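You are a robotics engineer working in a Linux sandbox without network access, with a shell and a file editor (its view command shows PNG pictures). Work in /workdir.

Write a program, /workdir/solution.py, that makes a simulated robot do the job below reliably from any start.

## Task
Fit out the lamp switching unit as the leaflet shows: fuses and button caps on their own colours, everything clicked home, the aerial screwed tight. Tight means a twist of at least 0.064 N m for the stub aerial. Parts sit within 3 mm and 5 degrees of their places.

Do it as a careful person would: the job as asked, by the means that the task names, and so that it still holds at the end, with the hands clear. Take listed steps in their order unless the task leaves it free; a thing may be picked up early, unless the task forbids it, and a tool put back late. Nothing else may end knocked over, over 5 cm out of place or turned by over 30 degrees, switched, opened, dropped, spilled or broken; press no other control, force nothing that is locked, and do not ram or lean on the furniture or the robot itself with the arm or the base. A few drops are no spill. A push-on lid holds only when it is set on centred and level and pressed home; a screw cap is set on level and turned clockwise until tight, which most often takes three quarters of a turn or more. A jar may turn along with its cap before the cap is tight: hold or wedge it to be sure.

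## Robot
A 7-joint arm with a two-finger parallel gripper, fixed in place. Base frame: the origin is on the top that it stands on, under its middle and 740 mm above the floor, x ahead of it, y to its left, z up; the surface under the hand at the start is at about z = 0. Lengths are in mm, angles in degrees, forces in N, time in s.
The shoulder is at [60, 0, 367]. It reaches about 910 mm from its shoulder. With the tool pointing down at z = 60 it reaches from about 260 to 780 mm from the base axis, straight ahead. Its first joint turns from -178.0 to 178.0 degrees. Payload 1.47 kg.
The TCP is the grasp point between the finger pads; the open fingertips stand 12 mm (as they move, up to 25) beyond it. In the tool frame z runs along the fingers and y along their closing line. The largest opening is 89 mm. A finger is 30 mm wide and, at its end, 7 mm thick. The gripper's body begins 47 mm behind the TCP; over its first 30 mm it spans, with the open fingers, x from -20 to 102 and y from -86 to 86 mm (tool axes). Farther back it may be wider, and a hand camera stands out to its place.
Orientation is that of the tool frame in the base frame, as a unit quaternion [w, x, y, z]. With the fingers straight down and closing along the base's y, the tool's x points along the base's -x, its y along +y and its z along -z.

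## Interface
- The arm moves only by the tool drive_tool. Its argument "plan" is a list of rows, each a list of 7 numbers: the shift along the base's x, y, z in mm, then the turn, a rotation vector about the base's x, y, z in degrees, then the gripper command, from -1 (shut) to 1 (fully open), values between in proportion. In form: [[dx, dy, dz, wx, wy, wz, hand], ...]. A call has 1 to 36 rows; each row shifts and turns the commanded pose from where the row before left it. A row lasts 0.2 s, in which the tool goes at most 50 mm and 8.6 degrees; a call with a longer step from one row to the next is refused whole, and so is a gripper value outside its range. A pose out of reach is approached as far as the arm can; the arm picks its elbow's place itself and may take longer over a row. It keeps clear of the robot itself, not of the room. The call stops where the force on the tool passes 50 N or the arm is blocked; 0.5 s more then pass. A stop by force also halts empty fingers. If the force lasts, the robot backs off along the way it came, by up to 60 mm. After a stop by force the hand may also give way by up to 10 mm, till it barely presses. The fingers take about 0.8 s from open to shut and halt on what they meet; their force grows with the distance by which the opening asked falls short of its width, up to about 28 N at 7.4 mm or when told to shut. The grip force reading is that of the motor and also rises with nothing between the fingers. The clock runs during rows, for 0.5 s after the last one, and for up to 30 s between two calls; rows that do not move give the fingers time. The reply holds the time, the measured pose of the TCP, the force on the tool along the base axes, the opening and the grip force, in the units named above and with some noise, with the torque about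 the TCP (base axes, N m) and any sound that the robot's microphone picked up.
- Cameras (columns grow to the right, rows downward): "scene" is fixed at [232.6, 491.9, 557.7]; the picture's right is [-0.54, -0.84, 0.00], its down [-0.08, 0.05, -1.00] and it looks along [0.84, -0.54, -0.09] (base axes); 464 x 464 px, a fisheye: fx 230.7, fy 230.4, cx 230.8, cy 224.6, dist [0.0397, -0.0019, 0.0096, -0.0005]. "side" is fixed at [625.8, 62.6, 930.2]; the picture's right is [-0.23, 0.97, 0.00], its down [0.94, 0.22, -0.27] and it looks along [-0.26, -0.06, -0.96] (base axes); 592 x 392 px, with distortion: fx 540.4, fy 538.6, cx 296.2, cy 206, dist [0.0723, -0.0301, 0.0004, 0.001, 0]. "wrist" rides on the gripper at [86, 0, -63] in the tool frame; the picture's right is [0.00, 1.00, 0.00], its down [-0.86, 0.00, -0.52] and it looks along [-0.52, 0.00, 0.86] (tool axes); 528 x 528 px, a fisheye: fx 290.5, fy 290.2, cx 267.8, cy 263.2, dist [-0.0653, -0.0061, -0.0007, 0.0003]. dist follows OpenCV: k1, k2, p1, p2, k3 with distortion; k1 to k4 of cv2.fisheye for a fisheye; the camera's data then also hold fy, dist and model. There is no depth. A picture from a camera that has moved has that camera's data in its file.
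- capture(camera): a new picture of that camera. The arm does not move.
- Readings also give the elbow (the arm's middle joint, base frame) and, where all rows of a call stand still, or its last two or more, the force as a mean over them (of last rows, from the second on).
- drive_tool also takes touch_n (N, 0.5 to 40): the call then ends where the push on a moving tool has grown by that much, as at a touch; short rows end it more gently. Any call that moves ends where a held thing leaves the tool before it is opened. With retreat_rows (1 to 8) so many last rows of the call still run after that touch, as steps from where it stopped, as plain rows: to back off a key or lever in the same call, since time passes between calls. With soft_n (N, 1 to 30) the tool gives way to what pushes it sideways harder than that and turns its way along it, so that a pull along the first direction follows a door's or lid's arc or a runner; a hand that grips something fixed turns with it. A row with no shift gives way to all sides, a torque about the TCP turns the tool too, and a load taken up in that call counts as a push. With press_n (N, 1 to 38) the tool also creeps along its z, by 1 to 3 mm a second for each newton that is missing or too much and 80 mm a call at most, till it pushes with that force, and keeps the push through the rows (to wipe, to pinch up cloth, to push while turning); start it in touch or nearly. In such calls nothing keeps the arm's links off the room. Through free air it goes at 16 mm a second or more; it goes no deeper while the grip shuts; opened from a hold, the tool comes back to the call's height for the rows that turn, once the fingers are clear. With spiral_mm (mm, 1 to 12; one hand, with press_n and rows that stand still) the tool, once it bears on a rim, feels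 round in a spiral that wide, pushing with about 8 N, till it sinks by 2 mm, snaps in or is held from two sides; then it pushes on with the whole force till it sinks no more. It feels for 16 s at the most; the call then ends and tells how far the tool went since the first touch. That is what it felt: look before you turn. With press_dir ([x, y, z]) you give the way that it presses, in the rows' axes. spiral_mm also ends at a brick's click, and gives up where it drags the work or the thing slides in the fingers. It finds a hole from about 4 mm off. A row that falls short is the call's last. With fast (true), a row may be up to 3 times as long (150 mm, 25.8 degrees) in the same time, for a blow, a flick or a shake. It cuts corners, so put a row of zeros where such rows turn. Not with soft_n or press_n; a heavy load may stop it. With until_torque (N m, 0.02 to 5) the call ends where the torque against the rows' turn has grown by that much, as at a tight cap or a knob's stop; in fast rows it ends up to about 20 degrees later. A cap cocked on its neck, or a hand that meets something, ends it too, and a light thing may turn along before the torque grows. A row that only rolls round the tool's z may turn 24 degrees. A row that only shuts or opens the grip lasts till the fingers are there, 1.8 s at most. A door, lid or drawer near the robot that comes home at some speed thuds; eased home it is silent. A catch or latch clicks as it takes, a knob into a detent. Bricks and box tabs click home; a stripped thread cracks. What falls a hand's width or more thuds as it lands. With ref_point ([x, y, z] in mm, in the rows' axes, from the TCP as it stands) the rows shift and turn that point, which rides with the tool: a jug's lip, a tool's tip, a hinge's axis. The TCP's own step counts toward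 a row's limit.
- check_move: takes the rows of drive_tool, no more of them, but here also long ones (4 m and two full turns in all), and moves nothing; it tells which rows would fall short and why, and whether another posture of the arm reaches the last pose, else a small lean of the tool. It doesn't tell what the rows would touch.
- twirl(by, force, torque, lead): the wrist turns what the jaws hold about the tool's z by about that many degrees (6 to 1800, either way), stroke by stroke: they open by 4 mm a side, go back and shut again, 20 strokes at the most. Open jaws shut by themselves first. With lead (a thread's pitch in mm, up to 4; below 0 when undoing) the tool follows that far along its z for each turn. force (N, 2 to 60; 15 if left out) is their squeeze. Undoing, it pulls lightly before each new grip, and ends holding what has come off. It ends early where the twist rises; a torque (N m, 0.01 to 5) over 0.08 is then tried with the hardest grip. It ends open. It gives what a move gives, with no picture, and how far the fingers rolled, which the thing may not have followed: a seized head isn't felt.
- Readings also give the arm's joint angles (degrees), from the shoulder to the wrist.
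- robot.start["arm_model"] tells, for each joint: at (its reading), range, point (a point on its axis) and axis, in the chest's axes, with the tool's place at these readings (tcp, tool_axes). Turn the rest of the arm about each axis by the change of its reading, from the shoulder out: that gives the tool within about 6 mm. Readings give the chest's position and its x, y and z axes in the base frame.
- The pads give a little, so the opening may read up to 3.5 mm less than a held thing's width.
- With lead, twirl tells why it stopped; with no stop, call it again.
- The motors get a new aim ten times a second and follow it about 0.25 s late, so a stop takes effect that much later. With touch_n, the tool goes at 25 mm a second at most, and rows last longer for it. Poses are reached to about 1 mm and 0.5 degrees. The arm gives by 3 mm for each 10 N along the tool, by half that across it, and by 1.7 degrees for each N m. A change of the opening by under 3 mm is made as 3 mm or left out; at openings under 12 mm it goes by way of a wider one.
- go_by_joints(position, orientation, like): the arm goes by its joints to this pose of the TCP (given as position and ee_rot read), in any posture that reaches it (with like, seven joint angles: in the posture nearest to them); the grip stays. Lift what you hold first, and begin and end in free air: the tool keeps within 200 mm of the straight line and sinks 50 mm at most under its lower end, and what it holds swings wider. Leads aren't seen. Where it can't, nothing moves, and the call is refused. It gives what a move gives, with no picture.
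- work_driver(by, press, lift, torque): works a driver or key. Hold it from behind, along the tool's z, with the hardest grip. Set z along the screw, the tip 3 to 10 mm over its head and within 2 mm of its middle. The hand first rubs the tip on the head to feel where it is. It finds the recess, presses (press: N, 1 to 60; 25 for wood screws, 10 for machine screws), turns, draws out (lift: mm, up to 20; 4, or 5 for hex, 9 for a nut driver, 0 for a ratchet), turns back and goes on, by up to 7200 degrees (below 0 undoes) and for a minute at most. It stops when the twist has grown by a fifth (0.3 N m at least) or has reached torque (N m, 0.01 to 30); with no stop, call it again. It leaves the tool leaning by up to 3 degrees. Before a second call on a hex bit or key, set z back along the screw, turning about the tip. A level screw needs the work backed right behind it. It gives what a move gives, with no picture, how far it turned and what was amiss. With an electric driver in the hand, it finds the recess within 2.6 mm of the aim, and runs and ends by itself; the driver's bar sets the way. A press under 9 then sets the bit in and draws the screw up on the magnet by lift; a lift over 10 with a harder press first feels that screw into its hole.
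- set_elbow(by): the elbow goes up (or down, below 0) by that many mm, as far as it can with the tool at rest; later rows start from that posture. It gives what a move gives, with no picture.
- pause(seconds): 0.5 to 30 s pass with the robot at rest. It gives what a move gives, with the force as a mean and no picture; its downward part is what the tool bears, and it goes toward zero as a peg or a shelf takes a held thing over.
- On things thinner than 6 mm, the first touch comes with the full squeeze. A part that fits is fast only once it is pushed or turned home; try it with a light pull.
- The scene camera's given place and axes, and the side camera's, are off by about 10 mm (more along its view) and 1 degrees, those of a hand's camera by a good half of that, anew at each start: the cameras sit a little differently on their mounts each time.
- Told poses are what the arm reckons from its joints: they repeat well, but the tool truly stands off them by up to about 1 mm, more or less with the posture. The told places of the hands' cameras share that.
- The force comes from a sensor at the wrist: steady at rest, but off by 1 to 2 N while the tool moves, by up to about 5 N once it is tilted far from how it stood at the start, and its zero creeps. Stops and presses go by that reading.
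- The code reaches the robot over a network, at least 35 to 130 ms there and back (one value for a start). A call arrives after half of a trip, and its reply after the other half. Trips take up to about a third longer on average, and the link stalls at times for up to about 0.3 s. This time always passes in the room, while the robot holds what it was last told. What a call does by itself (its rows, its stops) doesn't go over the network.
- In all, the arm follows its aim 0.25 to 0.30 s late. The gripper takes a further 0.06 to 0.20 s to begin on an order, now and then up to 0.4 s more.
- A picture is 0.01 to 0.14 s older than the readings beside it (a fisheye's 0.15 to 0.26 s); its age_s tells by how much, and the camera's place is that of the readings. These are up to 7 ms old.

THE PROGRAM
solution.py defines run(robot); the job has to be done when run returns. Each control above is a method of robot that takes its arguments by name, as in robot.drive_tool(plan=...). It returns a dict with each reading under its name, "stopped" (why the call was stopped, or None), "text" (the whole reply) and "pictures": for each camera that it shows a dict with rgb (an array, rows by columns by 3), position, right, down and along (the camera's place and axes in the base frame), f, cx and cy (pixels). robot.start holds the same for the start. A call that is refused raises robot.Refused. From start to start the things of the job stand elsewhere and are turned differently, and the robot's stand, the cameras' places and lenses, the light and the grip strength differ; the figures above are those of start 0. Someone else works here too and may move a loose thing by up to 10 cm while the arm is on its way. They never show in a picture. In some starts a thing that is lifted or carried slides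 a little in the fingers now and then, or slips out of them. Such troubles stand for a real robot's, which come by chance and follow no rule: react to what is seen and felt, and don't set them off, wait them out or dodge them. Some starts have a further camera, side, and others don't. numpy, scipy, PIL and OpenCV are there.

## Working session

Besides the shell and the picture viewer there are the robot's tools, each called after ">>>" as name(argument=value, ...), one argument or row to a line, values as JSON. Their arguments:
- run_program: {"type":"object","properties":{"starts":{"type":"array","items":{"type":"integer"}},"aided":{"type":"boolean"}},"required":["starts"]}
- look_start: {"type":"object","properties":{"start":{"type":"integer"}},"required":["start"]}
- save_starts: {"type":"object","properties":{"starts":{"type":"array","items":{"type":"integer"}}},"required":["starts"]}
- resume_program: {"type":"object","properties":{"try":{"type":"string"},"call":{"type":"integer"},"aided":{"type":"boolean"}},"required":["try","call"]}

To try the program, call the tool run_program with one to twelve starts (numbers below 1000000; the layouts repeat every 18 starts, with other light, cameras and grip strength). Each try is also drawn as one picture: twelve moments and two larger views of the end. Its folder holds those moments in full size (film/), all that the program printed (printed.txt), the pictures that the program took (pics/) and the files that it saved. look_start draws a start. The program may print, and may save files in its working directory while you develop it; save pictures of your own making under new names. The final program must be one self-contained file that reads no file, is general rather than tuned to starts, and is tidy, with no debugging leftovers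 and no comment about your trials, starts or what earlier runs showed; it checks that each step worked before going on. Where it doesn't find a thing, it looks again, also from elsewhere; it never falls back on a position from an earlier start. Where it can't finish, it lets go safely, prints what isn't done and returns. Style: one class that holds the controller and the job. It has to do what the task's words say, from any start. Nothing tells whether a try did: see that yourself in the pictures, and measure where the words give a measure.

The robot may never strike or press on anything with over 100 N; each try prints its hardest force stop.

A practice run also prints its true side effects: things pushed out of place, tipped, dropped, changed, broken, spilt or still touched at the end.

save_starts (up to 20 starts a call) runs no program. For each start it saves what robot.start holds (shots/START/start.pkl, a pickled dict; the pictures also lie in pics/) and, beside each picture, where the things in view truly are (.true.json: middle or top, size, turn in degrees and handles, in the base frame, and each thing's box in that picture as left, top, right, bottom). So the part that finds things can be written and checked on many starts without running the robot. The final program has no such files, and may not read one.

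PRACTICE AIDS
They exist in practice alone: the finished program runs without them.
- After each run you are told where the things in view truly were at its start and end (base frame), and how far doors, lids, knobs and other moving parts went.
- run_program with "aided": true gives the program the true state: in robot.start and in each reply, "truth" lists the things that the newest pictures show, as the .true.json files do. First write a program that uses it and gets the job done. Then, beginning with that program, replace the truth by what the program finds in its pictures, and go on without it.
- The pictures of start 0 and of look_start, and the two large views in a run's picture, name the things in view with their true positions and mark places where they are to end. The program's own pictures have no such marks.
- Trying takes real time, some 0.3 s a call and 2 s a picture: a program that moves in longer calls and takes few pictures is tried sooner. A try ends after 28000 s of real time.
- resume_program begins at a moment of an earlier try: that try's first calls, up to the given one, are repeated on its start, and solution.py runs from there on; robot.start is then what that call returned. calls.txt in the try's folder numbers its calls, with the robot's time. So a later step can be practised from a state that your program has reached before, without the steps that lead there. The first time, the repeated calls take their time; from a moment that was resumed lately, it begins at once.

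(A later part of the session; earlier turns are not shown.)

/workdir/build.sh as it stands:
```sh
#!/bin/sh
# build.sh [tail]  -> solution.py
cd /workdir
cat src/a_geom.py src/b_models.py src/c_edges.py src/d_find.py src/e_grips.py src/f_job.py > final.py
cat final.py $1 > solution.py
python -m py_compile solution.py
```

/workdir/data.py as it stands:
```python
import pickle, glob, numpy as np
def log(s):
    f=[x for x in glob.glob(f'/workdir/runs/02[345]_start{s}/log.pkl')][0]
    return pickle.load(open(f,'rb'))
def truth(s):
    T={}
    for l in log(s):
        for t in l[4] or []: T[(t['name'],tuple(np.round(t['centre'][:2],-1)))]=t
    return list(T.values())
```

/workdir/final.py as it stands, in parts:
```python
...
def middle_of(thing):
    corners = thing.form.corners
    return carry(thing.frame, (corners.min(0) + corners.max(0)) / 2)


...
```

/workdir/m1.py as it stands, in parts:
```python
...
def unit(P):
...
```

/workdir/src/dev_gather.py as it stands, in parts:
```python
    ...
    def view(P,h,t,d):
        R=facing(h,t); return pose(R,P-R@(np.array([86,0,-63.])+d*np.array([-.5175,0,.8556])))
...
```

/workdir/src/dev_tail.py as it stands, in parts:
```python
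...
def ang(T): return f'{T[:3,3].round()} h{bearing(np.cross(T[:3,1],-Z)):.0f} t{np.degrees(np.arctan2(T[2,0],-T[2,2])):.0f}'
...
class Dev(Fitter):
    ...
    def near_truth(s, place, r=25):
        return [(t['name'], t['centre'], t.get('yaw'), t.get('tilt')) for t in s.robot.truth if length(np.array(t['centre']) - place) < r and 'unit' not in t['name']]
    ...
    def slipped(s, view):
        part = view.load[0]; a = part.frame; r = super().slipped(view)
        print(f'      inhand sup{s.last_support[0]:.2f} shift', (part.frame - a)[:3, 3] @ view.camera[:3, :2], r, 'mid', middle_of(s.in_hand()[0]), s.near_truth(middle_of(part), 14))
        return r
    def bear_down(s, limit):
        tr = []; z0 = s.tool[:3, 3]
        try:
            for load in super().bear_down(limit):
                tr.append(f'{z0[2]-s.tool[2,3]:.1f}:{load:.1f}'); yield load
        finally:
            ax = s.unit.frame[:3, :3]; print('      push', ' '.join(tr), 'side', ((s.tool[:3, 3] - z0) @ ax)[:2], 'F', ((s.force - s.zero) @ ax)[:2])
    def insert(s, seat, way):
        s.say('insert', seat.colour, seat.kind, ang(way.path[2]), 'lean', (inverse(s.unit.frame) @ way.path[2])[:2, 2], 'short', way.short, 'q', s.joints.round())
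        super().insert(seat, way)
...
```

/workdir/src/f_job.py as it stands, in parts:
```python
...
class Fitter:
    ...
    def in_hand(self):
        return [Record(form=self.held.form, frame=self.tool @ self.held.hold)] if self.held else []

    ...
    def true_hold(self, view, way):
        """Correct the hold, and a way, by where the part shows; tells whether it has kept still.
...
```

```bash
cd /workdir; sed -n 421,870p src/f_job.py
```

```text
                    return
        raise RuntimeError('the unit is not to be seen')

    def gauge(self, seat, view=None):
        """See how far a part stands above its home, and that it is there at all."""
        view = view or self.line_up(Record(path=[]), seat)
        seat.rise = standing_height(view, seat, self.home_of(seat), self.unit_without(seat))
        self.dress_unit()
        if seat.rise is None:
            seat.fast = False
            self.hints.append(self.home_of(seat)[:3, 3])
            raise RuntimeError('it is not in its socket')

    # ------------------------------------------------------------ keeping track of the bench

    def chart(self, views):
        """Map the free bench top, the other gear on it and where it ends at the wall."""
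        def away_from(mask):
            return 10 * cv2.distanceTransform(np.uint8(~mask), cv2.DIST_L2, 5).clip(0, 100) - 5

        def broad(mask, cells):
            return cv2.morphologyEx(mask.astype(np.uint8), cv2.MORPH_OPEN, np.ones((cells, cells)))

        for view in views:
            where, shown = pixels_of(view, self.CELLS)
            ranges = length(self.CELLS - view.camera[:3, 3])
            shown &= ranges < 900
            self.bare |= shown & (view.floor[where] > 0.4)
            self.known |= shown & (view.ground[where] > 0.3)
            self.seen |= shown
            self.searched |= shown & (ranges < 400)
        self.known |= self.off_unit(self.CELLS) < 20
        _, labels, stats, _ = cv2.connectedComponentsWithStats(broad(self.bare, 3))
        top = np.isin(labels, 1 + np.flatnonzero(stats[1:, 4] > 0.1 * stats[1:, 4].max()))
        hull = cv2.convexHull(cv2.findNonZero(top.astype(np.uint8)))
        self.bench = cv2.fillConvexPoly(np.zeros(top.shape, np.uint8), hull, 1) > 0
        along, behind, _ = np.moveaxis(carry(inverse(self.leaflet.frame), self.CELLS), -1, 0)
        self.to_wall = away_from((~self.bench & (behind > 0) & self.seen)
                                 | (behind > 150 + 0.3 * abs(along)))
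        self.to_clutter = away_from(broad(self.bench & self.seen & ~self.known, 7) > 0)

    def take_stock(self, views, wanted=None):
        """Note the loose parts that some views show: off the unit, or at the wanted places."""
        racks = [thing for thing in self.loose if thing.kind == 'rack']
        for view in views:
            explain(view, [self.unit] + racks)
        kinds = sorted({(seat.kind, seat.colour) for seat in self.seats if seat.rise is None})
        found = find_parts(views, kinds + [('rack', 'rack')] * (not racks),
                           lambda place: [0] if self.off_unit(place) > 0 else [BOARD, 16],
                           wanted or (lambda place: self.off_unit(place) > 0))
        for part in found:
            if part.kind != 'rack':
                self.loose = [other for other in self.loose if other.kind == 'rack'
                              or length(middle_of(other) - middle_of(part)) > 16] + [part]
            elif not racks:
                racks.append(part)
                self.loose.append(part)
        for part in found:
            self.polish(part, part.views[:2])
        self.chart(views)
        return found

    def props_of(self, part):
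        """The things other than the bench top that a part may be resting on."""
        corners = carry(part.frame, part.form.corners) * [1, 1, 0] + Z
        return [thing for thing in self.things_but(part)
                if (thing is self.unit or thing.kind == 'rack') and part.kind != 'rack'
                and distance(thing.form, carry(inverse(thing.frame), corners)).min() < 1]

    def things_but(self, part):
        return [self.unit] + [thing for thing in self.loose if thing is not part]

    def polish(self, part, views):
        """Fit a loose part's frame to its edges; with two views a propped one may also tilt."""
        near = [thing for thing in self.things_but(part)
                if length(middle_of(thing) - middle_of(part)) < 200]
        free = len(views) > 1 and self.props_of(part)
        part.views = views
        part.support = refine(views, part, near, [3, 3, 3, 12, 12, 8] if free
                              else [3, 3, 0.01, 0.01, 0.01, 8], (4, 3, 2, 2))

    def search(self):
        """Look where a part was lost, or else where the camera hasn't yet been close."""
        if self.hints:
            place = self.hints.pop()
        else:
            likely = (self.bench & (self.room(self.CELLS + 5 * Z) > 0)) * np.exp(
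                -0.5 * (length(self.CELLS - self.unit.frame[:3, 3]) / 350) ** 2)
            likely *= length(self.CELLS - self.pivots[0]) < 960
            if (likely * ~self.searched).sum() < 0.02 * likely.sum():
                self.searched[:] = False
                self.sweeps += 1
            density = cv2.blur(likely * ~self.searched, (21, 21)) * ~self.searched * (likely > 0)
            place = self.CELLS.reshape(-1, 3)[density.argmax()]
            self.searched |= length(self.CELLS - place) < 80
        view = self.look_at(place, 290, 110 * self.sweeps)
        if view:
            on_unit = self.off_unit(place) < 150 and self.sees_unit([view])
            self.take_stock([view], (lambda place: True) if on_unit else None)

    def find(self, seat):
        """A loose part for a seat, made sure of from close by."""
        def doubts(part):
            return (sum(length(middle_of(part) - place) < 20 for place in seat.doubted)
                    + 2 * (part.kind != seat.kind))

        self.rise()
        self.set_hand(60)
        for _ in range(20):
            likely = [part for part in self.loose
                      if seat.colour in AKIN.get(part.colour, [part.colour]) and doubts(part) < 3]
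            if not likely:
                self.search()
                continue
            guess = max(likely, key=lambda part: part.match - 0.3 * doubts(part))
            place, turn = middle_of(guess), 70 * doubts(guess) * (guess.kind == seat.kind)
            self.loose = self.things_but(guess)[1:]
            view = self.look_at(place, 175, turn)
            found = self.take_stock([view], lambda at: length(at - place) < 130 and (
                self.off_unit(at) > 0 or length(at - place) < 30)) if view else []
            found = [part for part in found if length(middle_of(part) - place) < 30]
            seat.doubted.append(place)
            for part in found:
                if ((part.kind, part.colour) == (seat.kind, seat.colour)
                        and min(part.match, part.support) > 0.3):
                    return self.size_up(part, turn)
            if not found and doubts(guess) == 1:
                self.hints.append(place)
        seat.doubted.clear()
        raise RuntimeError('it is not to be found')

    def size_up(self, part, turn):
        """Take a second view of a part that is propped on something, and of its prop."""
        if self.props_of(part):
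            view = self.look_at(middle_of(part), 150, turn + 110)
            views = part.views + [view] * bool(view)
            for prop in self.props_of(part):
                if prop is not self.unit:
                    self.polish(prop, views)
            self.polish(part, views)
        return part

    # ------------------------------------------------------------ picking up and putting down

    def direct_grips(self, part, seat, most=6):
        """Clear grips on a part after which it has a clear way into its seat, the best first."""
        grips, things = [], self.things_but(part)
        for way in itertools.islice(self.feasible(fitting_grips(part), things), most):
            onward = next(self.feasible(seatings(way.held, self.home_of(seat)), things), None)
            if onward:
                way.held.chances = 3
                way.total += onward.total
                grips.append(way)
        return sorted(grips, key=lambda way: way.total)

    def fetch(self, seat):
        """Pick up a part for a seat; in a grip that only moves it, if it lies badly."""
        part = self.find(seat)
        things = self.things_but(part)
        direct = self.direct_grips(part, seat)[:3]
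        easy = [way for way in direct if way.total < 9 + 3 * seat.moves]
        way = self.begin(itertools.chain(
            easy, itertools.islice(self.feasible(carrying_grips(part), things), 3), direct))
        before, view = part.frame, self.photograph()
        self.polish(part, part.views * bool(self.props_of(part)) + [view])
        if part.support < 0.25 or agreement([view], part) < 0.15:
            raise RuntimeError('it is not where it was')
        way.path = [part.frame @ inverse(before) @ tool for tool in way.path]
        if self.leeway(way, things) < -0.5:
            raise RuntimeError('it lies too near something else')
        self.pick(part, way)
        seat.doubted.clear()

    def pick(self, part, way):
        """Close the fingers on a part; where they go close to the bench, they feel for it first."""
        above, tool = way.path[-2:]
        self.creep(way.path[0])
        self.creep(above)
        self.settle(above)
        height, error = lowest(tool, self.gap) - underside(part), 0.0
        feeling = height < 3.2 and not self.props_of(part)[:1] == [self.unit]
        if self.nudge(-(4 + (height + 2.5) * feeling) * Z, step=0.6, touch_n=4):
            error = lowest(self.tool, self.gap) - underside(part)
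            if error > 2.2:
                raise RuntimeError('the fingers met something')
        self.settle(shifted(tool, error * Z))
        self.set_hand(0)
        held = way.held
        if not -3 < self.gap - held.width < 1.5:
            self.set_hand(way.gaps[0])
            raise RuntimeError('the fingers did not close on it')
        held.hold = settled(inverse(self.tool) @ shifted(part.frame, error * Z), held.axis, part)
        held.play = np.cross(Z, tool[:3, 1]) @ tool[:3, :3]
        self.held, self.loose = held, self.things_but(part)[1:]
        self.nudge(12 * Z, step=6)

    def spots(self):
        """Roomy places on the bench that are in easy reach."""
        free = self.bare & (self.off_unit(self.CELLS) > 0) & (self.room(self.CELLS + 5 * Z) > 30)
        for thing in self.loose:
            free &= distance(thing.form, carry(inverse(thing.frame), self.CELLS)) > 5
        room = 10 * cv2.distanceTransform(free.astype(np.uint8), cv2.DIST_L2, 5)
        merit = (np.minimum(room, 80) + np.minimum(self.room(self.CELLS + 100 * Z), 200) / 5
                 - abs(length(self.CELLS - 60 * X) - 400) / 6
                 - length(self.CELLS - self.unit.frame[:3, 3]) / 12)
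        for _ in range(4):
            spot = self.CELLS.reshape(-1, 3)[np.where(room > 25, merit, -np.inf).argmax()]
            room[length(self.CELLS - spot) < 90] = 0
            yield spot

    def ways_down(self, seat):
        """Ways to put down what is held; first those after which it is best fitted."""
        ways = []
        for spot in self.spots():
            for way in self.feasible(layings(self.held, spot), self.things_but(None)):
                way.total += min([grip.total for grip in self.direct_grips(way.part, seat, 2)] + [30])
                ways.append(way)
            if any(way.total < 9.5 for way in ways):
                break
        return sorted(ways, key=lambda way: way.total)

    def put_down(self, seat):
        way = self.begin(self.ways_down(seat))
        spot = middle_of(way.part) * [1, 1, 0]
        view = self.photograph()
        if min(surround([view], spot, radius) for radius in (8, 20, 32)) < 0.8:
            self.bare &= length(self.CELLS - spot) > 30
            raise RuntimeError('the place to put it down is taken')
        self.creep(way.path[-2])
        self.nudge(-12.5 * Z, step=1, touch_n=4)
        self.nudge(0.3 * max(0, self.force[2] - 1) * Z)
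        self.let_go(way)
        way.part.match = 1.0
        seat.moves += 1
        self.loose.append(way.part)

    def let_go(self, way):
        self.held = None
        self.set_hand(way.gaps[1])
        self.move(way.path[0], step=20)

    # ------------------------------------------------------------ fitting

    def bear_down(self, limit):
        """Push straight down in short steps, up to a load; yields the load after each step.

        The hand gives way where it is guided sideways. A leaning hand also bends sideways under
        the load, which is made up for.
        """
        before, along = 0.0, self.tool[:3, 2]
        for _ in range(40):
            felt = self.force - self.zero
            side, load = felt * [1, 1, 0], felt[2]
            if load > limit:
                return
            give = unit_length(side) * max(0, length(side) - 0.15 * max(load, 2))
            bend = along * [1, 1, 0] * along[2] * (load - before)
            step = np.clip((limit - load) / 3, 0.5, 1.4 if load < 1 else 1)
            self.nudge(0.15 * (give - bend) - step * Z)
            before = load
            yield (self.force - self.zero)[2]

    def ease_off(self):
        """Give way until the hand bears on nothing."""
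        for _ in range(8):
            felt = self.force - self.zero + 0.3 * Z
            if length(felt) < 1:
                break
            self.nudge(felt * [0.12, 0.12, 0.24])

    def true_hold(self, view, way):
        """Correct the hold, and a way, by where the part shows; tells whether it has kept still.

        A small shift is put down to the one direction that was not felt when it was picked up.
        """
        part, axes = view.load.pop(), view.camera[:3, :3]
        before, sight = part.frame, middle_of(part) - view.camera[:3, 3]
        support = refine([view], part, [self.unit], [0.5, 3, 0.01, 0.01, 0.01, 0.01], (8, 4, 2, 2),
                         axes)
        shift, play = (part.frame - before)[:3, 3] @ axes[:, 1], self.tool[:3, :3] @ self.held.play
        if support < 0.2 or abs(shift) > 2.5:
            return False
        shown = np.cross(play, sight) @ axes[:, 0] / (sight @ axes[:, 2])
        slide = shift * shown / (shown ** 2 + 0.25)
        self.held.hold = shifted(self.held.hold, slide * self.held.play)
        way.path = [shifted(tool, -slide * play) for tool in way.path]
        return True

    def line_up(self, way, seat):
        """Take a view, and true a way to the unit as it shows there and in the way's last view."""
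        planned, view = self.unit.frame, self.photograph()
        way.views = getattr(way, 'views', []) + [view]
        if not self.sees_unit(way.views[-2:], seat.place):
            raise RuntimeError('the unit is not where it was')
        way.path = [self.unit.frame @ inverse(planned) @ tool for tool in way.path]
        return view

    def install(self, seat):
        """Carry the held part to its seat and push it in as far as the grip allows."""
        self.held.chances -= 1
        way = self.begin(self.feasible(seatings(self.held, self.home_of(seat)),
                                       self.things_but(None)))
        self.line_up(way, seat)
        self.creep(shifted(way.path[2], 8 * Z))
        if not self.true_hold(self.line_up(way, seat), way) and seat.moves < 4:
            self.held.chances = 0
            raise RuntimeError('it has shifted in the fingers')
        self.insert(seat, way)
        self.let_go(way)
        self.gauge(seat)
        seat.fast &= seat.rise < 3

    def insert(self, seat, way):
        """Feel for the socket round the place where it was seen, and push the part down it."""
        fit, mouth = FITS[seat.kind], way.path[2]
        across = mouth[:3, 1]
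        for ahead, aside in self.FEELING:
            gate = shifted(mouth, 3 * Z + ahead * np.cross(across, Z) + aside * across)
            self.creep(gate)
            self.settle(gate)
            self.zero = self.force
            entered = self.push_in(seat, way)
            self.ease_off()
            if entered:
                seat.rise = max(0.0, fit.mouth - fit.home - (mouth - self.tool)[2, 3])
                self.dress_unit()
                return
            self.nudge((gate - self.tool)[2, 3] * Z, step=2)
        raise RuntimeError('it does not go into its socket')

    def push_in(self, seat, way):
        """Push the held part down; tells whether it is in its socket rather than on or beside it.

        A rim stops a part dead. Blades in their contacts drag more and more as they go in.
        """
        fit, bladed = FITS[seat.kind], seat.kind in BLADED
        deepest = fit.mouth - fit.home - way.short + (2 if way.short < 1 else 0.5)
        snaps, before, met, depth = self.snaps, 0.0, 0.0, 0.0
        for load in self.bear_down(fit.push):
            depth = (way.path[2] - self.tool)[2, 3]
            met, before = depth if before < 2.5 else met, load
            seat.fast = self.snaps > snaps and load > 13
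            stopped = load > 9 and depth - met < 0.5 and (bladed or depth < 2)
            if self.snaps == snaps and (stopped or bladed and depth > 4.2 and load < 2.5):
                return False
            if seat.fast or depth > deepest:
                break
        return self.snaps > snaps or depth > 2

    def come_down_on(self, seat, height, turns, gap):
        """Bring the upright hand over a part in its socket, its tips to end at a height on it."""
        home = self.home_of(seat)
        ways = downward_ways(carry(home, height * Z), bearing(home[:3, 0]) + np.array(turns), gap,
                             self.floor + 15 - home[2, 3] - height)
        way = self.begin(self.feasible(ways, [self.unit_without(seat)] + self.loose))
        self.gauge(seat, self.line_up(way, seat))
        return way

    def press(self, seat):
        """Press a part that stands in its socket home with the shut fingertips."""
        fit, snaps = FITS[seat.kind], self.snaps
        turns = (90, 270) if seat.kind == 'fuse' else (0, 90, 180, 270)
        way = self.come_down_on(seat, seat.form.corners[:, 2].max(), turns, 0)
        gate = shifted(way.path[-1], (fit.mouth - fit.home + 2) * Z)
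        self.creep(gate)
        self.settle(gate)
        self.zero = self.force
        for _ in self.bear_down(24):
            if (way.path[-1] - self.tool)[2, 3] > 3:
                break
        rise = (self.tool - way.path[-1])[2, 3]
        self.move(way.path[0], step=10)
        self.gauge(seat)
        seat.fast = abs(rise) < (2.8 if self.snaps > snaps else 1.8)

    def screw(self, seat):
        """Take the standing aerial from above and turn it until it is tight."""
        way = self.come_down_on(seat, 15.5, range(0, 360, 30), 26)
        self.creep(way.path[-1])
        self.settle(way.path[-1])
        for _ in range(6):
            reply = self.heed(self.robot.twirl(by=1600, force=40, torque=0.085, lead=0.75))
            seat.fast = 'torque' in (reply['stopped'] or '') and reply['fingers rolled'] < 10
            if seat.fast:
                break
        self.opening = self.gap
        self.set_hand(way.gaps[0])
        self.nudge((way.path[0] - self.tool)[2, 3] * Z, step=20)
        self.gauge(seat)

    # ------------------------------------------------------------ the job

    def advance(self, seat):
        """Take the next step toward filling a seat."""
        if self.held:
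            (self.install if self.held.chances else self.put_down)(seat)
        elif seat.rise is None:
            self.fetch(seat)
        else:
            (self.screw if seat.kind == 'aerial' else self.press)(seat)

    def fill(self, seat):
        """Work on a seat until its part is fast in it, or too much has gone wrong."""
        troubled = False
        for _ in range(24):
            if seat.fast:
                return
            try:
                if troubled:
                    self.follow_unit()
                self.advance(seat)
                troubled = False
            except (RuntimeError, ValueError, self.robot.Refused) as trouble:
                print(f'{seat.colour} {seat.kind}: {trouble}')
                troubled = True
        self.empty_hand(seat)

    def empty_hand(self, seat):
        """Put down whatever is still held: at a good spot, or else gently where the hand is."""
        with suppress(RuntimeError, self.robot.Refused):
            if self.held:
                self.put_down(seat)
        if self.held:
            self.held, width = None, self.held.width
            self.nudge(-self.tool[2, 3] * Z, step=4, touch_n=4)
            self.set_hand(width + 10)

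    def work(self):
        try:
            self.study(self.survey())
        except (RuntimeError, self.robot.Refused) as trouble:
            print(f'Not done: nothing is fitted, as {trouble}')
            return
        for seat in self.seats * 2:
            self.fill(seat)
        self.floor += 70
        self.rise()
        for seat in self.seats:
            if not seat.fast:
                print(f'Not done: the {seat.colour} {seat.kind} is not fitted')


def run(robot):
    Fitter(robot).work()
```

```bash
cd /workdir; cat src/dev_tail.py; cat lib.py; ls runs | tail -8
```

```text
# ======================= development tail: logging only
import pickle, time, traceback, copy
np.set_printoptions(precision=1, suppress=True, linewidth=200)
RESUME = None
STOP_AFTER = None
ONLY = None
class Counted:
    def __init__(s, r): s.r, s.n, s.start, s.Refused, s.truth, s.t = r, 0, r.start, r.Refused, [], 0; s.shots = []; s.hops = []; s.q = np.array(r.start['joint angles'])
    def __getattr__(s, name):
        def call(**k):
            try: o = getattr(s.r, name)(**k)
            except s.r.Refused as e:
                print(f'   #{s.n} REFUSED {name}', str(e)[:150], s.q, np.array(k.get('like', 0)), np.array(k.get('position', 0))); s.hops.append((s.q, k, None)); raise
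            s.n += 1
            if name == 'go_by_joints':
                s.hops.append((s.q, k, o['joint angles'])); pickle.dump(s.hops, open('hops.pkl', 'wb'))
            q0, s.q = s.q, np.array(o.get('joint angles', s.q))
            s.t = o.get('time_s', s.t)
            if name == 'capture': s.truth = o.get('truth') or []
            odd = [l for l in o['text'].splitlines() if l.startswith(('heard', 'out of', 'stopped', 'fingers rolled', 'strokes')) and 'as much as was asked' not in l]
            if odd: print(f'   #{s.n} {name}', ' | '.join(odd)[:260])
            if name == 'go_by_joints' and abs(np.array(o['joint angles']) - k['like']).max() > 30: print(f'   #{s.n} POSTURE', q0, np.array(k['like']), s.q)
            return o
        return call
def six(F): return np.r_[F[:3, 3], Rotation.from_matrix(F[:3, :3]).as_rotvec(degrees=True)]
def ang(T): return f'{T[:3,3].round()} h{bearing(np.cross(T[:3,1],-Z)):.0f} t{np.degrees(np.arctan2(T[2,0],-T[2,2])):.0f}'
def brief(p): return f'{p.colour[:3]}{p.kind[:3]}{middle_of(p).round(1)} up{p.frame[2,:3]} m{p.match:.2f} s{getattr(p,"support",0):.2f}'
_standing, _refine = standing_height, refine
class Dev(Fitter):
    def say(s, *a): print(f'#{s.robot.n} t{s.robot.t:.0f}/{time.time()-s.t0:.0f}', *a, flush=True)
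    def near_truth(s, place, r=25):
        return [(t['name'], t['centre'], t.get('yaw'), t.get('tilt')) for t in s.robot.truth if length(np.array(t['centre']) - place) < r and 'unit' not in t['name']]
    def photograph(s):
        v = super().photograph(); v.number = len(s.shots) + 1
        s.shots.append(dict(call=s.robot.n, tool=s.tool, gap=s.gap, truth=s.robot.truth, unit=s.unit and s.unit.frame, held=s.held and (s.held.kind, s.held.colour, s.held.hold),
                            rises=[x.rise for x in s.seats], mount=s.mount, balance=s.balance, leaflet=s.leaflet and s.leaflet.frame))
        pickle.dump(s.shots, open('shots.pkl', 'wb'))
        return v
    def study(s, views):
        s.say('survey', len(views), 'unit', six(s.unit.frame)[[0, 1, 5]], 'leaflet', six(s.leaflet.frame)[[0, 1, 5]])
        super().study(views)
        s.say('study', s.printed, 'mount', six(s.mount).round(2).tolist(), 'unit', six(s.unit.frame), 'leaflet', six(s.leaflet.frame)[[0, 1, 5]])
        print('     ', ' | '.join(brief(p) for p in s.loose))
    def fill(s, seat):
        if ONLY is None or any(seat is s.seats[i] for i in ONLY): super().fill(seat)
    def advance(s, seat):
        st = {k: v for k, v in s.__dict__.items() if k not in ('robot', 'shots')}
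        st['loose'] = [Record(**{k: v for k, v in p.__dict__.items() if k != 'views'}) for p in s.loose]
        if s.save: pickle.dump(st, open(f'state_{s.robot.n}.pkl', 'wb'))
        try: super().advance(seat)
        except ValueError: print(traceback.format_exc()); raise
        if STOP_AFTER and STOP_AFTER(s, seat): raise SystemExit
    def search(s):
        n = len(s.hints); super().search(); s.say('search', 'hint' if n else 'sweep', f'pic{len(s.shots)}', ang(s.tool))
    def take_stock(s, views, wanted=None):
        f = super().take_stock(views, wanted)
        if len(views) == 1: print(f'      pic{len(s.shots)} stock:', ' | '.join(brief(p) for p in f))
        return f
    def find(s, seat):
        p = super().find(seat); s.say('FOUND', brief(p), 'propped' * bool(s.props_of(p)), s.near_truth(middle_of(p))); return p
    def pick(s, part, way):
        s.say(f'pick pic{len(s.shots)}', brief(part), 'direct' if way.held.chances else 'CARRY', ang(way.path[-1]), f'gap{way.gaps[0]:.0f} q', s.joints.round())
        planned = way.held.hold
        super().pick(part, way)
        print('      gap', s.gap, 'hold-planned', six(s.held.hold @ inverse(planned))[3:], s.held.hold[:3, 3] - planned[:3, 3])
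    def put_down(s, seat):
        super().put_down(seat); s.say('put down', brief(s.loose[-1]))
    def sees_unit(s, view, about=BOARD * Z):
        a = s.unit.frame; ok = super().sees_unit(view, about)
        print(f'      pic{len(s.shots)} unit', ok, f'sup{s.last_support[0]:.2f} agree{agreement(view[-1:], s.unit):.2f}', carry(inverse(a) @ s.unit.frame, about) - about, f'{six(inverse(a) @ s.unit.frame)[5]:.2f}')
        return ok
    def follow_unit(s):
        super().follow_unit(); s.say('follow unit', six(s.unit.frame)[[0, 1, 5]])
    def slipped(s, view):
        part = view.load[0]; a = part.frame; r = super().slipped(view)
        print(f'      inhand sup{s.last_support[0]:.2f} shift', (part.frame - a)[:3, 3] @ view.camera[:3, :2], r, 'mid', middle_of(s.in_hand()[0]), s.near_truth(middle_of(part), 14))
        return r
    def bear_down(s, limit):
        tr = []; z0 = s.tool[:3, 3]
        try:
            for load in super().bear_down(limit):
                tr.append(f'{z0[2]-s.tool[2,3]:.1f}:{load:.1f}'); yield load
        finally:
            ax = s.unit.frame[:3, :3]; print('      push', ' '.join(tr), 'side', ((s.tool[:3, 3] - z0) @ ax)[:2], 'F', ((s.force - s.zero) @ ax)[:2])
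    def insert(s, seat, way):
        s.say('insert', seat.colour, seat.kind, ang(way.path[2]), 'lean', (inverse(s.unit.frame) @ way.path[2])[:2, 2], 'short', way.short, 'q', s.joints.round())
        super().insert(seat, way)
    def press(s, seat):
        s.say('PRESS', seat.colour, seat.kind); super().press(seat)
    def gauge(s, seat, view=None):
        try: super().gauge(seat, view)
        finally: s.say(f'gauge pic{len(s.shots)}', seat.colour, seat.kind, 'rise', seat.rise and round(seat.rise, 1), 'fast', seat.fast, s.scores, s.near_truth(s.home_of(seat)[:3, 3] + 15 * Z, 22))
def refine(*a, **k):
    r = _refine(*a, **k); Dev.last_support[0] = r; return r
_showing = showing
def showing(view, part, others):
    r = _showing(view, part, others); Dev.scores.append(f'{Dev.last_support[0]:.2f}*{r:.2f}'); return r
def standing_height(*a):
    Dev.scores.clear(); return _standing(*a)
Dev.last_support, Dev.scores = [0], []
def run(robot):
    r = Counted(robot)
    if RESUME:
        f = Dev.__new__(Dev); f.__dict__.update(pickle.load(open(RESUME, 'rb'))); f.robot = r; r.n = int(RESUME.split('_')[-1][:-4]); f.heed(robot.start)
        f.survey = lambda: None; f.study = lambda v: None
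    else: f = Dev(r)
    f.t0, f.shots, f.save = time.time(), [], True
    if RESUME:
        f.save = False
    try: f.work()
    except SystemExit: pass
    except Exception: print(traceback.format_exc())
    f.say('END', [(x.kind[0], x.rise and round(x.rise, 1)) for x in f.seats])
import glob,sys
from data import *
from tools import sheet
import os
for f in os.environ.get('PARTS','a_geom b_models c_edges d_find e_grips f_job').split(): exec(compile(open(f'/workdir/src/{f}.py').read(),f,'exec'))
np.set_printoptions(precision=2,suppress=True,linewidth=170)
def six(F): return np.r_[F[:3,3],Rotation.from_matrix(F[:3,:3]).as_rotvec(degrees=True)]
def dots(view,lines,k=3,box=None):
    im=cv2.resize(view.rgb.clip(0,255).astype(np.uint8),None,fx=k,fy=k,interpolation=cv2.INTER_CUBIC)
    for l in lines:
        if l is None: continue
        for p in l.pixels: cv2.circle(im,tuple(np.round(((p+.5)*k-.5)*8).astype(int)),7,(0,255,255),-1,cv2.LINE_AA,3)
    if box: x,y,w,h=[int(v*k) for v in box]; im=im[max(0,y):y+h,max(0,x):x+w]
    return im
def true_part(t):
    n=t['name'].split(); R=spin(Z,t.get('yaw',0))
    if n[-1]=='fuse': kind,col,R='fuse',n[0],R@spin(X,t['tilt'])
    elif n[-1]=='cap': kind,col='cap',n[0]; R=R@spin(X,t['tilt'])
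    elif n[0]=='relay': kind,col,R='relay','blue',R@spin(X,t['tilt'])
    elif n[0]=='radio': kind,col='radio','red'; R=R@spin(X,t['tilt'])
    elif n[-1]=='aerial': kind,col,R='aerial','brass',R@spin(Z,90)@spin(X,t['tilt'])
    else: return None
    form=part_shape(kind,col); mid=(form.corners.min(0)+form.corners.max(0))/2
    F=pose(R,t['centre']-R@mid)
    if t['centre'][2]<12 and not(kind=='fuse' and t['centre'][2]>4): F[2,3]-=carry(F,form.corners)[:,2].min()
    return Record(kind=kind,colour=col,form=form,frame=F,name=t['name'])
import json
from PIL import Image
def shots(run):
    "views of a logged run; index = pic number (1-based)"
    S=pickle.load(open(f'/workdir/runs/{run}/shots.pkl','rb')); files=sorted(glob.glob(f'/workdir/runs/{run}/pics/*_wrist.png'),key=lambda f:int(os.path.basename(f).split('_')[0]))
    files=files[len(files)-len(S):]
    for s,f in zip(S,files): s['file']=f
    return [None]+S
def view_of(S,i,mount=None):
    s=S[i]; last=S[-1]; pic=json.load(open(s['file'][:-3]+'json')); pic['rgb']=np.array(Image.open(s['file']).convert('RGB'))
    v=make_view(pic,s['tool'],s['gap'],last['mount'] if mount is None else mount); read_colours(v,last['balance']); forget(v,[Record(form=LEAFLET,frame=last['leaflet'])]); return v
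def crop(v,place,half,k,lines=()):
    c=project(v,place); return dots(v,lines,k,(c[0]-half,c[1]-half,2*half,2*half))
def from_state(run, n):
    start=int(run.split('start')[1]); st=pickle.load(open(f'/workdir/shots/{start}/start.pkl','rb')) if os.path.exists(f'/workdir/shots/{start}/start.pkl') else None
    f=Fitter.__new__(Fitter); f.__dict__.update(pickle.load(open(f'/workdir/runs/{run}/state_{n}.pkl','rb'))); return f
025_start17
026_start0
027_start0
028_start0
028_start2
029_start0
030_start2
031_start0
```

```bash
cd /workdir; python - <<'E'
s=open('src/dev_tail.py').read()
a=s.index("    def slipped(s, view):"); b=s.index("    def bear_down(s, limit):")
s=s[:a]+'''    def true_hold(s, view, way):
        part = view.load[0]; a = part.frame; m0 = middle_of(s.in_hand()[0]); r = super().true_hold(view, way)
        tr = s.near_truth(middle_of(part), 14); m1 = middle_of(s.in_hand()[0])
        print(f'      inhand sup{s.last_support[0]:.2f} shift', (part.frame - a)[:3, 3] @ view.camera[:3, :2], r, 'mid', m0, 'moved', m1 - m0, tr)
        return r
'''+s[b:]
s=s.replace("""'direct' if way.held.chances else 'CARRY', ang(way.path[-1]),""","""'direct' if way.held.chances else 'CARRY', f'tot{way.total:.1f}', ang(way.path[-1]),""")
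s=s.replace("""        super().insert(seat, way)
""","""        super().insert(seat, way)
        print('      in: tool-mouth', ((s.tool - way.path[2])[:3, 3] @ s.unit.frame[:3, :3]), 'unit z', round(s.unit.frame[2, 3], 1), 'fast', seat.fast)
""")
open('src/dev_tail.py','w').write(s)
s=open('src/d_find.py').read()
a=s.index("KINDS = "); b=s.index("AKIN = ")
s=s[:a]+s[b:]
open('src/d_find.py','w').write(s)
E
grep -n KINDS *.py src/*.py | head; ./build.sh src/dev_tail.py && echo ok
```

```text
final.py:520:KINDS = ([('fuse', colour) for colour in FUSE_COLOURS] + [('cap', colour) for colour in CAP_COLOURS]
solution.py:520:KINDS = ([('fuse', colour) for colour in FUSE_COLOURS] + [('cap', colour) for colour in CAP_COLOURS]
t9.py:13:    t4=time.time(); found=find_parts(V,KINDS,lambda p:[0],lambda p:distance(unit.form,carry(inverse(unit.frame),p*[1,1,0]))>0); t5=time.time()
ok
```

>>> run_program(
  starts=[1,3,4,5,6,7,8,9,13,14,16,17],
  aided=true,
)

```text
start 1: the program ran to its end; ended at 2198 s after 1284 calls; force stops 1, the hardest at 50 N; side effects: none; picture: runs/032_start1/film.png
truly, at the start (base frame, mm): lamp switching unit middle [550.0, 65.0, 11.0], turned 0.0 degrees; relay middle [344.0, 25.0, 11.0], turned -98.0 degrees; relay middle [346.0, 93.0, 11.0], turned 166.0 degrees; relay middle [260.0, -65.0, 11.0], turned -159.0 degrees; purple fuse middle [771.0, -35.0, 3.0], turned -155.0 degrees; red fuse middle [570.0, 171.0, 3.0], turned -91.0 degrees; yellow fuse middle [783.0, -222.0, 3.0], turned -170.0 degrees; blue button cap middle [515.0, -82.0, 7.0], turned -30.0 degrees; white button cap middle [690.0, -46.0, 7.0], turned 143.0 degrees; orange button cap middle [425.0, -140.0, 7.0], turned 115.0 degrees; radio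 board middle [748.0, 165.0, 6.0], turned 5.0 degrees; stub aerial middle [847.0, 147.0, 6.0], turned -172.0 degrees
truly, at the end (base frame, mm): lamp switching unit middle [550.0, 66.0, 11.0], turned 0.0 degrees; relay middle [468.0, 98.0, 26.0], turned 0.0 degrees; relay middle [526.0, 98.0, 26.0], turned 180.0 degrees; relay middle [584.0, 98.0, 26.0], turned 179.0 degrees; purple fuse middle [468.0, 57.0, 18.0], turned 178.0 degrees; red fuse middle [526.0, 57.0, 18.0], turned -180.0 degrees; yellow fuse middle [584.0, 57.0, 18.0], turned -179.0 degrees; blue button cap middle [468.0, 21.0, 21.0], turned -15.0 degrees; white button cap middle [526.0, 21.0, 21.0], turned 151.0 degrees; orange button cap middle [584.0, 21.0, 21.0], turned 115.0 degrees; radio board middle [638.0, 41.0, 14.0], turned 0.0 degrees; stub aerial middle [638.0, 111.0, 41.0], turned -59.0 degrees; leaflet middle [539.0, 340.0, 133.0], turned -10.0 degrees
truly, parts that move: bench meter range knob turns from 0 (shut) to 180 (open) degrees: 0 at the start, 0 to 0 on the way, 0 at the end
 5.2:17.4 6.1:17.8 side [0.9 0.4] F [-4.6 -0. ]
      in: tool-mouth [ 1.1 -0.  -3.4] unit z -0.2 fast True
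      pic125 unit True sup0.75 agree0.48 [ 0.1 -0.1 -0. ] -0.01
#1223 t1978/3163 gauge pic125 red radio rise 0.3 fast True ['0.86*0.79', '0.88*0.79', '0.88*0.79', '0.87*0.78'] [('radio board', [638.0, 41.0, 14.0], 0.0, 0)]
      pic126 stock: braaer[846.9 147.1   6. ] up[ 0.   1.  -0.1] m0.52 s0.78
#1227 t1984/3168 FOUND braaer[846.9 147.1   6. ] up[ 0.   1.  -0.1] m0.52 s0.78  [('stub aerial', [847.0, 147.0, 6.0], -172.0, 94)]
#1231 t1991/3175 pick pic127 braaer[847.4 146.8   6. ] up[ 0.   1.  -0.1] m0.52 s0.76 direct tot2.8 [843. 146.  28.] h9 t57 gap25 q [ 26.  69. -24.  88. -11. -32.  33.]
      gap 13.1 hold-planned [ 0.  -0.1 -0. ] [ 0.1 -0.  -0.3]
      pic128 unit True sup0.69 agree0.36 [-0.6  0.1  1. ] -0.02
      pic129 unit True sup0.64 agree0.34 [-0.1  0.1 -0.6] 0.03
      inhand sup0.68 shift [0.2 0.3] True mid [637.9 111.3  57.5] moved [ 0.  -0.   0.2] [('stub aerial', [638.0, 111.0, 57.0], -51.0, 1)]
#1249 t2024/3204 insert brass aerial [649.  92.  51.] h-60 t-37 lean [-0.3  0.5] short 3.1 q [-3. 63.  1. 68. 31. 74. 43.]
      push 1.2:0.0 3.3:0.1 4.3:0.3 5.3:0.4 7.4:0.6 7.4:2.6 7.4:4.8 7.4:6.1 7.4:6.1 7.4:7.1 side [ 0.3 -0.2] F [-0.9 -0.8]
      in: tool-mouth [ 0.2 -0.4 -4.4] unit z 0.2 fast False
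      pic130 unit True sup0.70 agree0.33 [0.5 0.1 0.1] 0.03
#1268 t2051/3242 gauge pic130 brass aerial rise 8.0 fast False ['0.56*0.67', '0.55*0.67', '0.55*0.67', '0.46*0.67', '0.61*0.62'] [('stub aerial', [638.0, 111.0, 44.0], -51.0, 0)]
      pic131 unit True sup0.73 agree0.40 [ 0.3 -0.7  0.1] -0.14
#1273 t2058/3249 gauge pic131 brass aerial rise 4.6 fast False ['0.57*0.66', '0.56*0.66', '0.57*0.66', '0.57*0.66', '0.48*0.65'] [('stub aerial', [638.0, 111.0, 44.0], -51.0, 0)]
   #1278 twirl fingers rolled: 1070.0 | strokes: 7
   #1279 twirl fingers rolled: 362.0 | strokes: 5 | stopped: the twist at the wrist rose to the torque asked for
   #1280 twirl fingers rolled: 1.0 | strokes: 2 | stopped: the twist at the wrist rose to the torque asked for
      pic132 unit True sup0.79 agree0.46 [-0.6  0.6 -0.2] 0.13
#1283 t2194/3384 gauge pic132 brass aerial rise 2.8 fast True ['0.52*0.63', '0.51*0.63', '0.54*0.63', '0.53*0.63', '0.43*0.62'] [('stub aerial', [638.0, 111.0, 41.0], -59.0, 0)]
#1284 t2198/3386 END [('f', -0.0), ('f', 0.1), ('f', 0.3), ('c', -0.0), ('c', -0.1), ('c', -0.1), ('r', 0.2), ('r', -0.8), ('r', -0.7), ('r', 0.3), ('a', 2.8)]

start 3: the simulator could not run this start; take another

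start 4: the program ran to its end; ended at 5388 s after 6565 calls; force stops 1, the hardest at 50 N; side effects: none; picture: runs/032_start4/film.png
truly, at the start (base frame, mm): lamp switching unit middle [275.0, -316.0, 11.0], turned -136.0 degrees; relay middle [351.0, -27.0, 11.0], turned -30.0 degrees; relay middle [389.0, -175.0, 11.0], turned -126.0 degrees; relay middle [330.0, 130.0, 11.0], turned -69.0 degrees; purple fuse middle [547.0, -501.0, 3.0], turned -142.0 degrees; red fuse middle [460.0, -159.0, 3.0], turned 5.0 degrees; yellow fuse middle [334.0, -436.0, 3.0], turned -88.0 degrees; blue button cap middle [309.0, -66.0, 7.0], turned -143.0 degrees; white button cap middle [218.0, -12.0, 7.0], turned -72.0 degrees; orange button cap middle [199.0, -137.0, 7.0], turned 84.0 degrees; radio board middle [559.0, -594.0, 6.0], turned 107.0 degrees; stub aerial middle [426.0, -373.0, 6.0], turned -171.0 degrees
truly, at the end (base frame, mm): lamp switching unit middle [275.0, -316.0, 11.0], turned -136.0 degrees; relay middle [356.0, -281.0, 26.0], turned -136.0 degrees; relay middle [314.0, -322.0, 26.0], turned -136.0 degrees; relay middle [330.0, 130.0, 11.0], turned -69.0 degrees; purple fuse middle [327.0, -252.0, 18.0], turned 44.0 degrees; red fuse middle [286.0, -292.0, 18.0], turned 44.0 degrees; yellow fuse middle [244.0, -333.0, 18.0], turned 44.0 degrees; blue button cap middle [302.0, -226.0, 21.0], turned -141.0 degrees; white button cap middle [261.0, -267.0, 21.0], turned 94.0 degrees; orange button cap middle [219.0, -307.0, 21.0], turned 56.0 degrees; radio board middle [194.0, -359.0, 14.0], turned -136.0 degrees; stub aerial middle [243.0, -409.0, 41.0], turned -84.0 degrees
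truly, parts that move: bench meter range knob turns from 0 (shut) to 180 (open) degrees: 0 at the start, 0 to 0 on the way, 0 at the end
 no way there; nothing moved [ -87.5  -60.6  -54.1   90.4   13.   129.7 -132.2] [ -74.8  -55.4  -40.6  103.7    9.8  113.9 -126.1] [ -76.  -152.1  614.6]
   #2234 REFUSED go_by_joints it found no way there; nothing moved [ -87.5  -60.6  -54.1   90.4   13.   129.7 -132.2] [ -81.1  -58.   -47.3   97.    11.4  121.8 -129.1] [-122.1  -79.5  623.5]
   #2234 REFUSED go_by_joints it found no way there; nothing moved [ -87.5  -60.6  -54.1   90.4   13.   129.7 -132.2] [ -84.3  -59.3  -50.7   93.7   12.2  125.8 -130.7] [-137.6  -38.8  624.3]
   #2234 REFUSED go_by_joints it found no way there; nothing moved [ -87.5  -60.6  -54.1   90.4   13.   129.7 -132.2] [ -62.1  -58.2  -27.   113.8    6.5  103.  -120. ] [  36.  -201.1  605.6]
   #2234 REFUSED go_by_joints it found no way there; nothing moved [ -87.5  -60.6  -54.1   90.4   13.   129.7 -132.2] [ -74.8  -59.4  -40.6  102.1    9.8  116.3 -126.1] [ -81.5 -124.1  625. ]
   #2234 REFUSED go_by_joints it found no way there; nothing moved [ -87.5  -60.6  -54.1   90.4   13.   129.7 -132.2] [ -81.1  -60.   -47.3   96.2   11.4  123.  -129.1] [-122.9  -64.8  626.4]
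   #2234 REFUSED go_by_joints it found no way there; nothing moved [ -87.5  -60.6  -54.1   90.4   13.   129.7 -132.2] [ -87.5  -66.6  -54.1   88.    13.   133.3 -132.2] [-143.4   48.   620.6]
   #2234 REFUSED go_by_joints it found no way there; nothing moved [ -87.5  -60.6  -54.1   90.4   13.   129.7 -132.2] [ -87.5  -63.6  -54.1   89.2   13.   131.5 -132.2] [-145.5   25.9  622.5]
   #2234 REFUSED go_by_joints it found no way there; nothing moved [ -87.5  -60.6  -54.1   90.4   13.   129.7 -132.2] [ -87.5  -62.1  -54.1   89.8   13.   130.6 -132.2] [-146.6   14.8  622.8]
   #2234 REFUSED go_by_joints it found no way there; nothing moved [ -87.5  -60.6  -54.1   90.4   13.   129.7 -132.2] [ -87.5  -74.6  -54.1   84.8   13.   138.1 -132.2] [-137.3  106.3  607.2]
   #2234 REFUSED go_by_joints it found no way there; nothing moved [ -87.5  -60.6  -54.1   90.4   13.   129.7 -132.2] [ -87.5  -67.6  -54.1   87.6   13.   133.9 -132.2] [-142.6   55.4  619.6]
   #2234 REFUSED go_by_joints it found no way there; nothing moved [ -87.5  -60.6  -54.1   90.4   13.   129.7 -132.2] [ -87.5  -64.1  -54.1   89.    13.   131.8 -132.2] [-145.2   29.6  622.3]
blue relay: the unit is not to be seen
Not done: the blue relay is not fitted
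#2234 t4506/7433 END [('f', 0.9), ('f', 0.8), ('f', 0.3), ('c', 0.1), ('c', 0.8), ('c', 0.0), ('r', 0.9), ('r', 0.7), ('r', None), ('r', -0.1), ('a', 3.1)]

start 5: the program ran to its end; ended at 57 s after 251 calls; force stops 0; side effects: none; picture: runs/032_start5/film.png
truly, at the start (base frame, mm): lamp switching unit middle [235.0, -391.0, 11.0], turned -90.0 degrees; relay middle [276.0, -215.0, 11.0], turned 9.0 degrees; relay middle [186.0, 6.0, 11.0], turned -116.0 degrees; relay middle [17.0, -352.0, 11.0], turned -87.0 degrees; purple fuse middle [126.0, -645.0, 3.0], turned 136.0 degrees; red fuse middle [248.0, -684.0, 5.0], turned 26.0 degrees; yellow fuse middle [73.0, -466.0, 3.0], turned -144.0 degrees; blue button cap middle [75.0, -302.0, 7.0], turned -6.0 degrees; white button cap middle [99.0, -372.0, 7.0], turned -23.0 degrees; orange button cap middle [195.0, -111.0, 7.0], turned -173.0 degrees; radio board middle [152.0, -580.0, 6.0], turned 146.0 degrees; stub aerial middle [147.0, -712.0, 6.0], turned 104.0 degrees
truly, at the end (base frame, mm): lamp switching unit middle [235.0, -391.0, 11.0], turned -90.0 degrees; relay middle [276.0, -215.0, 11.0], turned 9.0 degrees; relay middle [186.0, 6.0, 11.0], turned -116.0 degrees; relay middle [17.0, -352.0, 11.0], turned -87.0 degrees; purple fuse middle [126.0, -645.0, 3.0], turned 136.0 degrees; red fuse middle [248.0, -684.0, 5.0], turned 26.0 degrees; yellow fuse middle [73.0, -466.0, 3.0], turned -144.0 degrees; blue button cap middle [75.0, -302.0, 7.0], turned -6.0 degrees; white button cap middle [99.0, -372.0, 7.0], turned -23.0 degrees; orange button cap middle [195.0, -111.0, 7.0], turned -173.0 degrees; radio board middle [152.0, -580.0, 6.0], turned 146.0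 degrees; stub aerial middle [147.0, -712.0, 6.0], turned 104.0 degrees
153.2  -85.9    2.5] [  16.6  -46.3   17.9   84.1 -156.6  -75.3    2.5] [111.  244.6 734.9]
   #14 REFUSED go_by_joints it found no way there; nothing moved [  17.1  -37.7   17.9   89.8 -153.2  -85.9    2.5] [  16.9  -42.    17.9   87.  -154.9  -80.6    2.5] [123.4 245.2 694.5]
   #14 REFUSED go_by_joints it found no way there; nothing moved [  17.1  -37.7   17.9   89.8 -153.2  -85.9    2.5] [  22.2  -59.1   17.9   76.1 -135.6  -81.7    2.5] [-115.3  235.2  759.3]
   #14 REFUSED go_by_joints it found no way there; nothing moved [  17.1  -37.7   17.9   89.8 -153.2  -85.9    2.5] [  19.7  -48.4   17.9   82.9 -144.4  -83.8    2.5] [ 19.4 251.9 722.9]
   #14 REFUSED go_by_joints it found no way there; nothing moved [  17.1  -37.7   17.9   89.8 -153.2  -85.9    2.5] [  18.4  -43.1   17.9   86.4 -148.8  -84.8    2.5] [ 77.7 250.2 693.2]
   #14 REFUSED go_by_joints it found no way there; nothing moved [  17.1  -37.7   17.9   89.8 -153.2  -85.9    2.5] [  13.9  -62.8   17.9   76.4 -160.1  -84.3    2.5] [-18.8 183.1 753.6]
   #14 REFUSED go_by_joints it found no way there; nothing moved [  17.1  -37.7   17.9   89.8 -153.2  -85.9    2.5] [  15.5  -50.3   17.9   83.1 -156.6  -85.1    2.5] [ 66.3 214.2 716.1]
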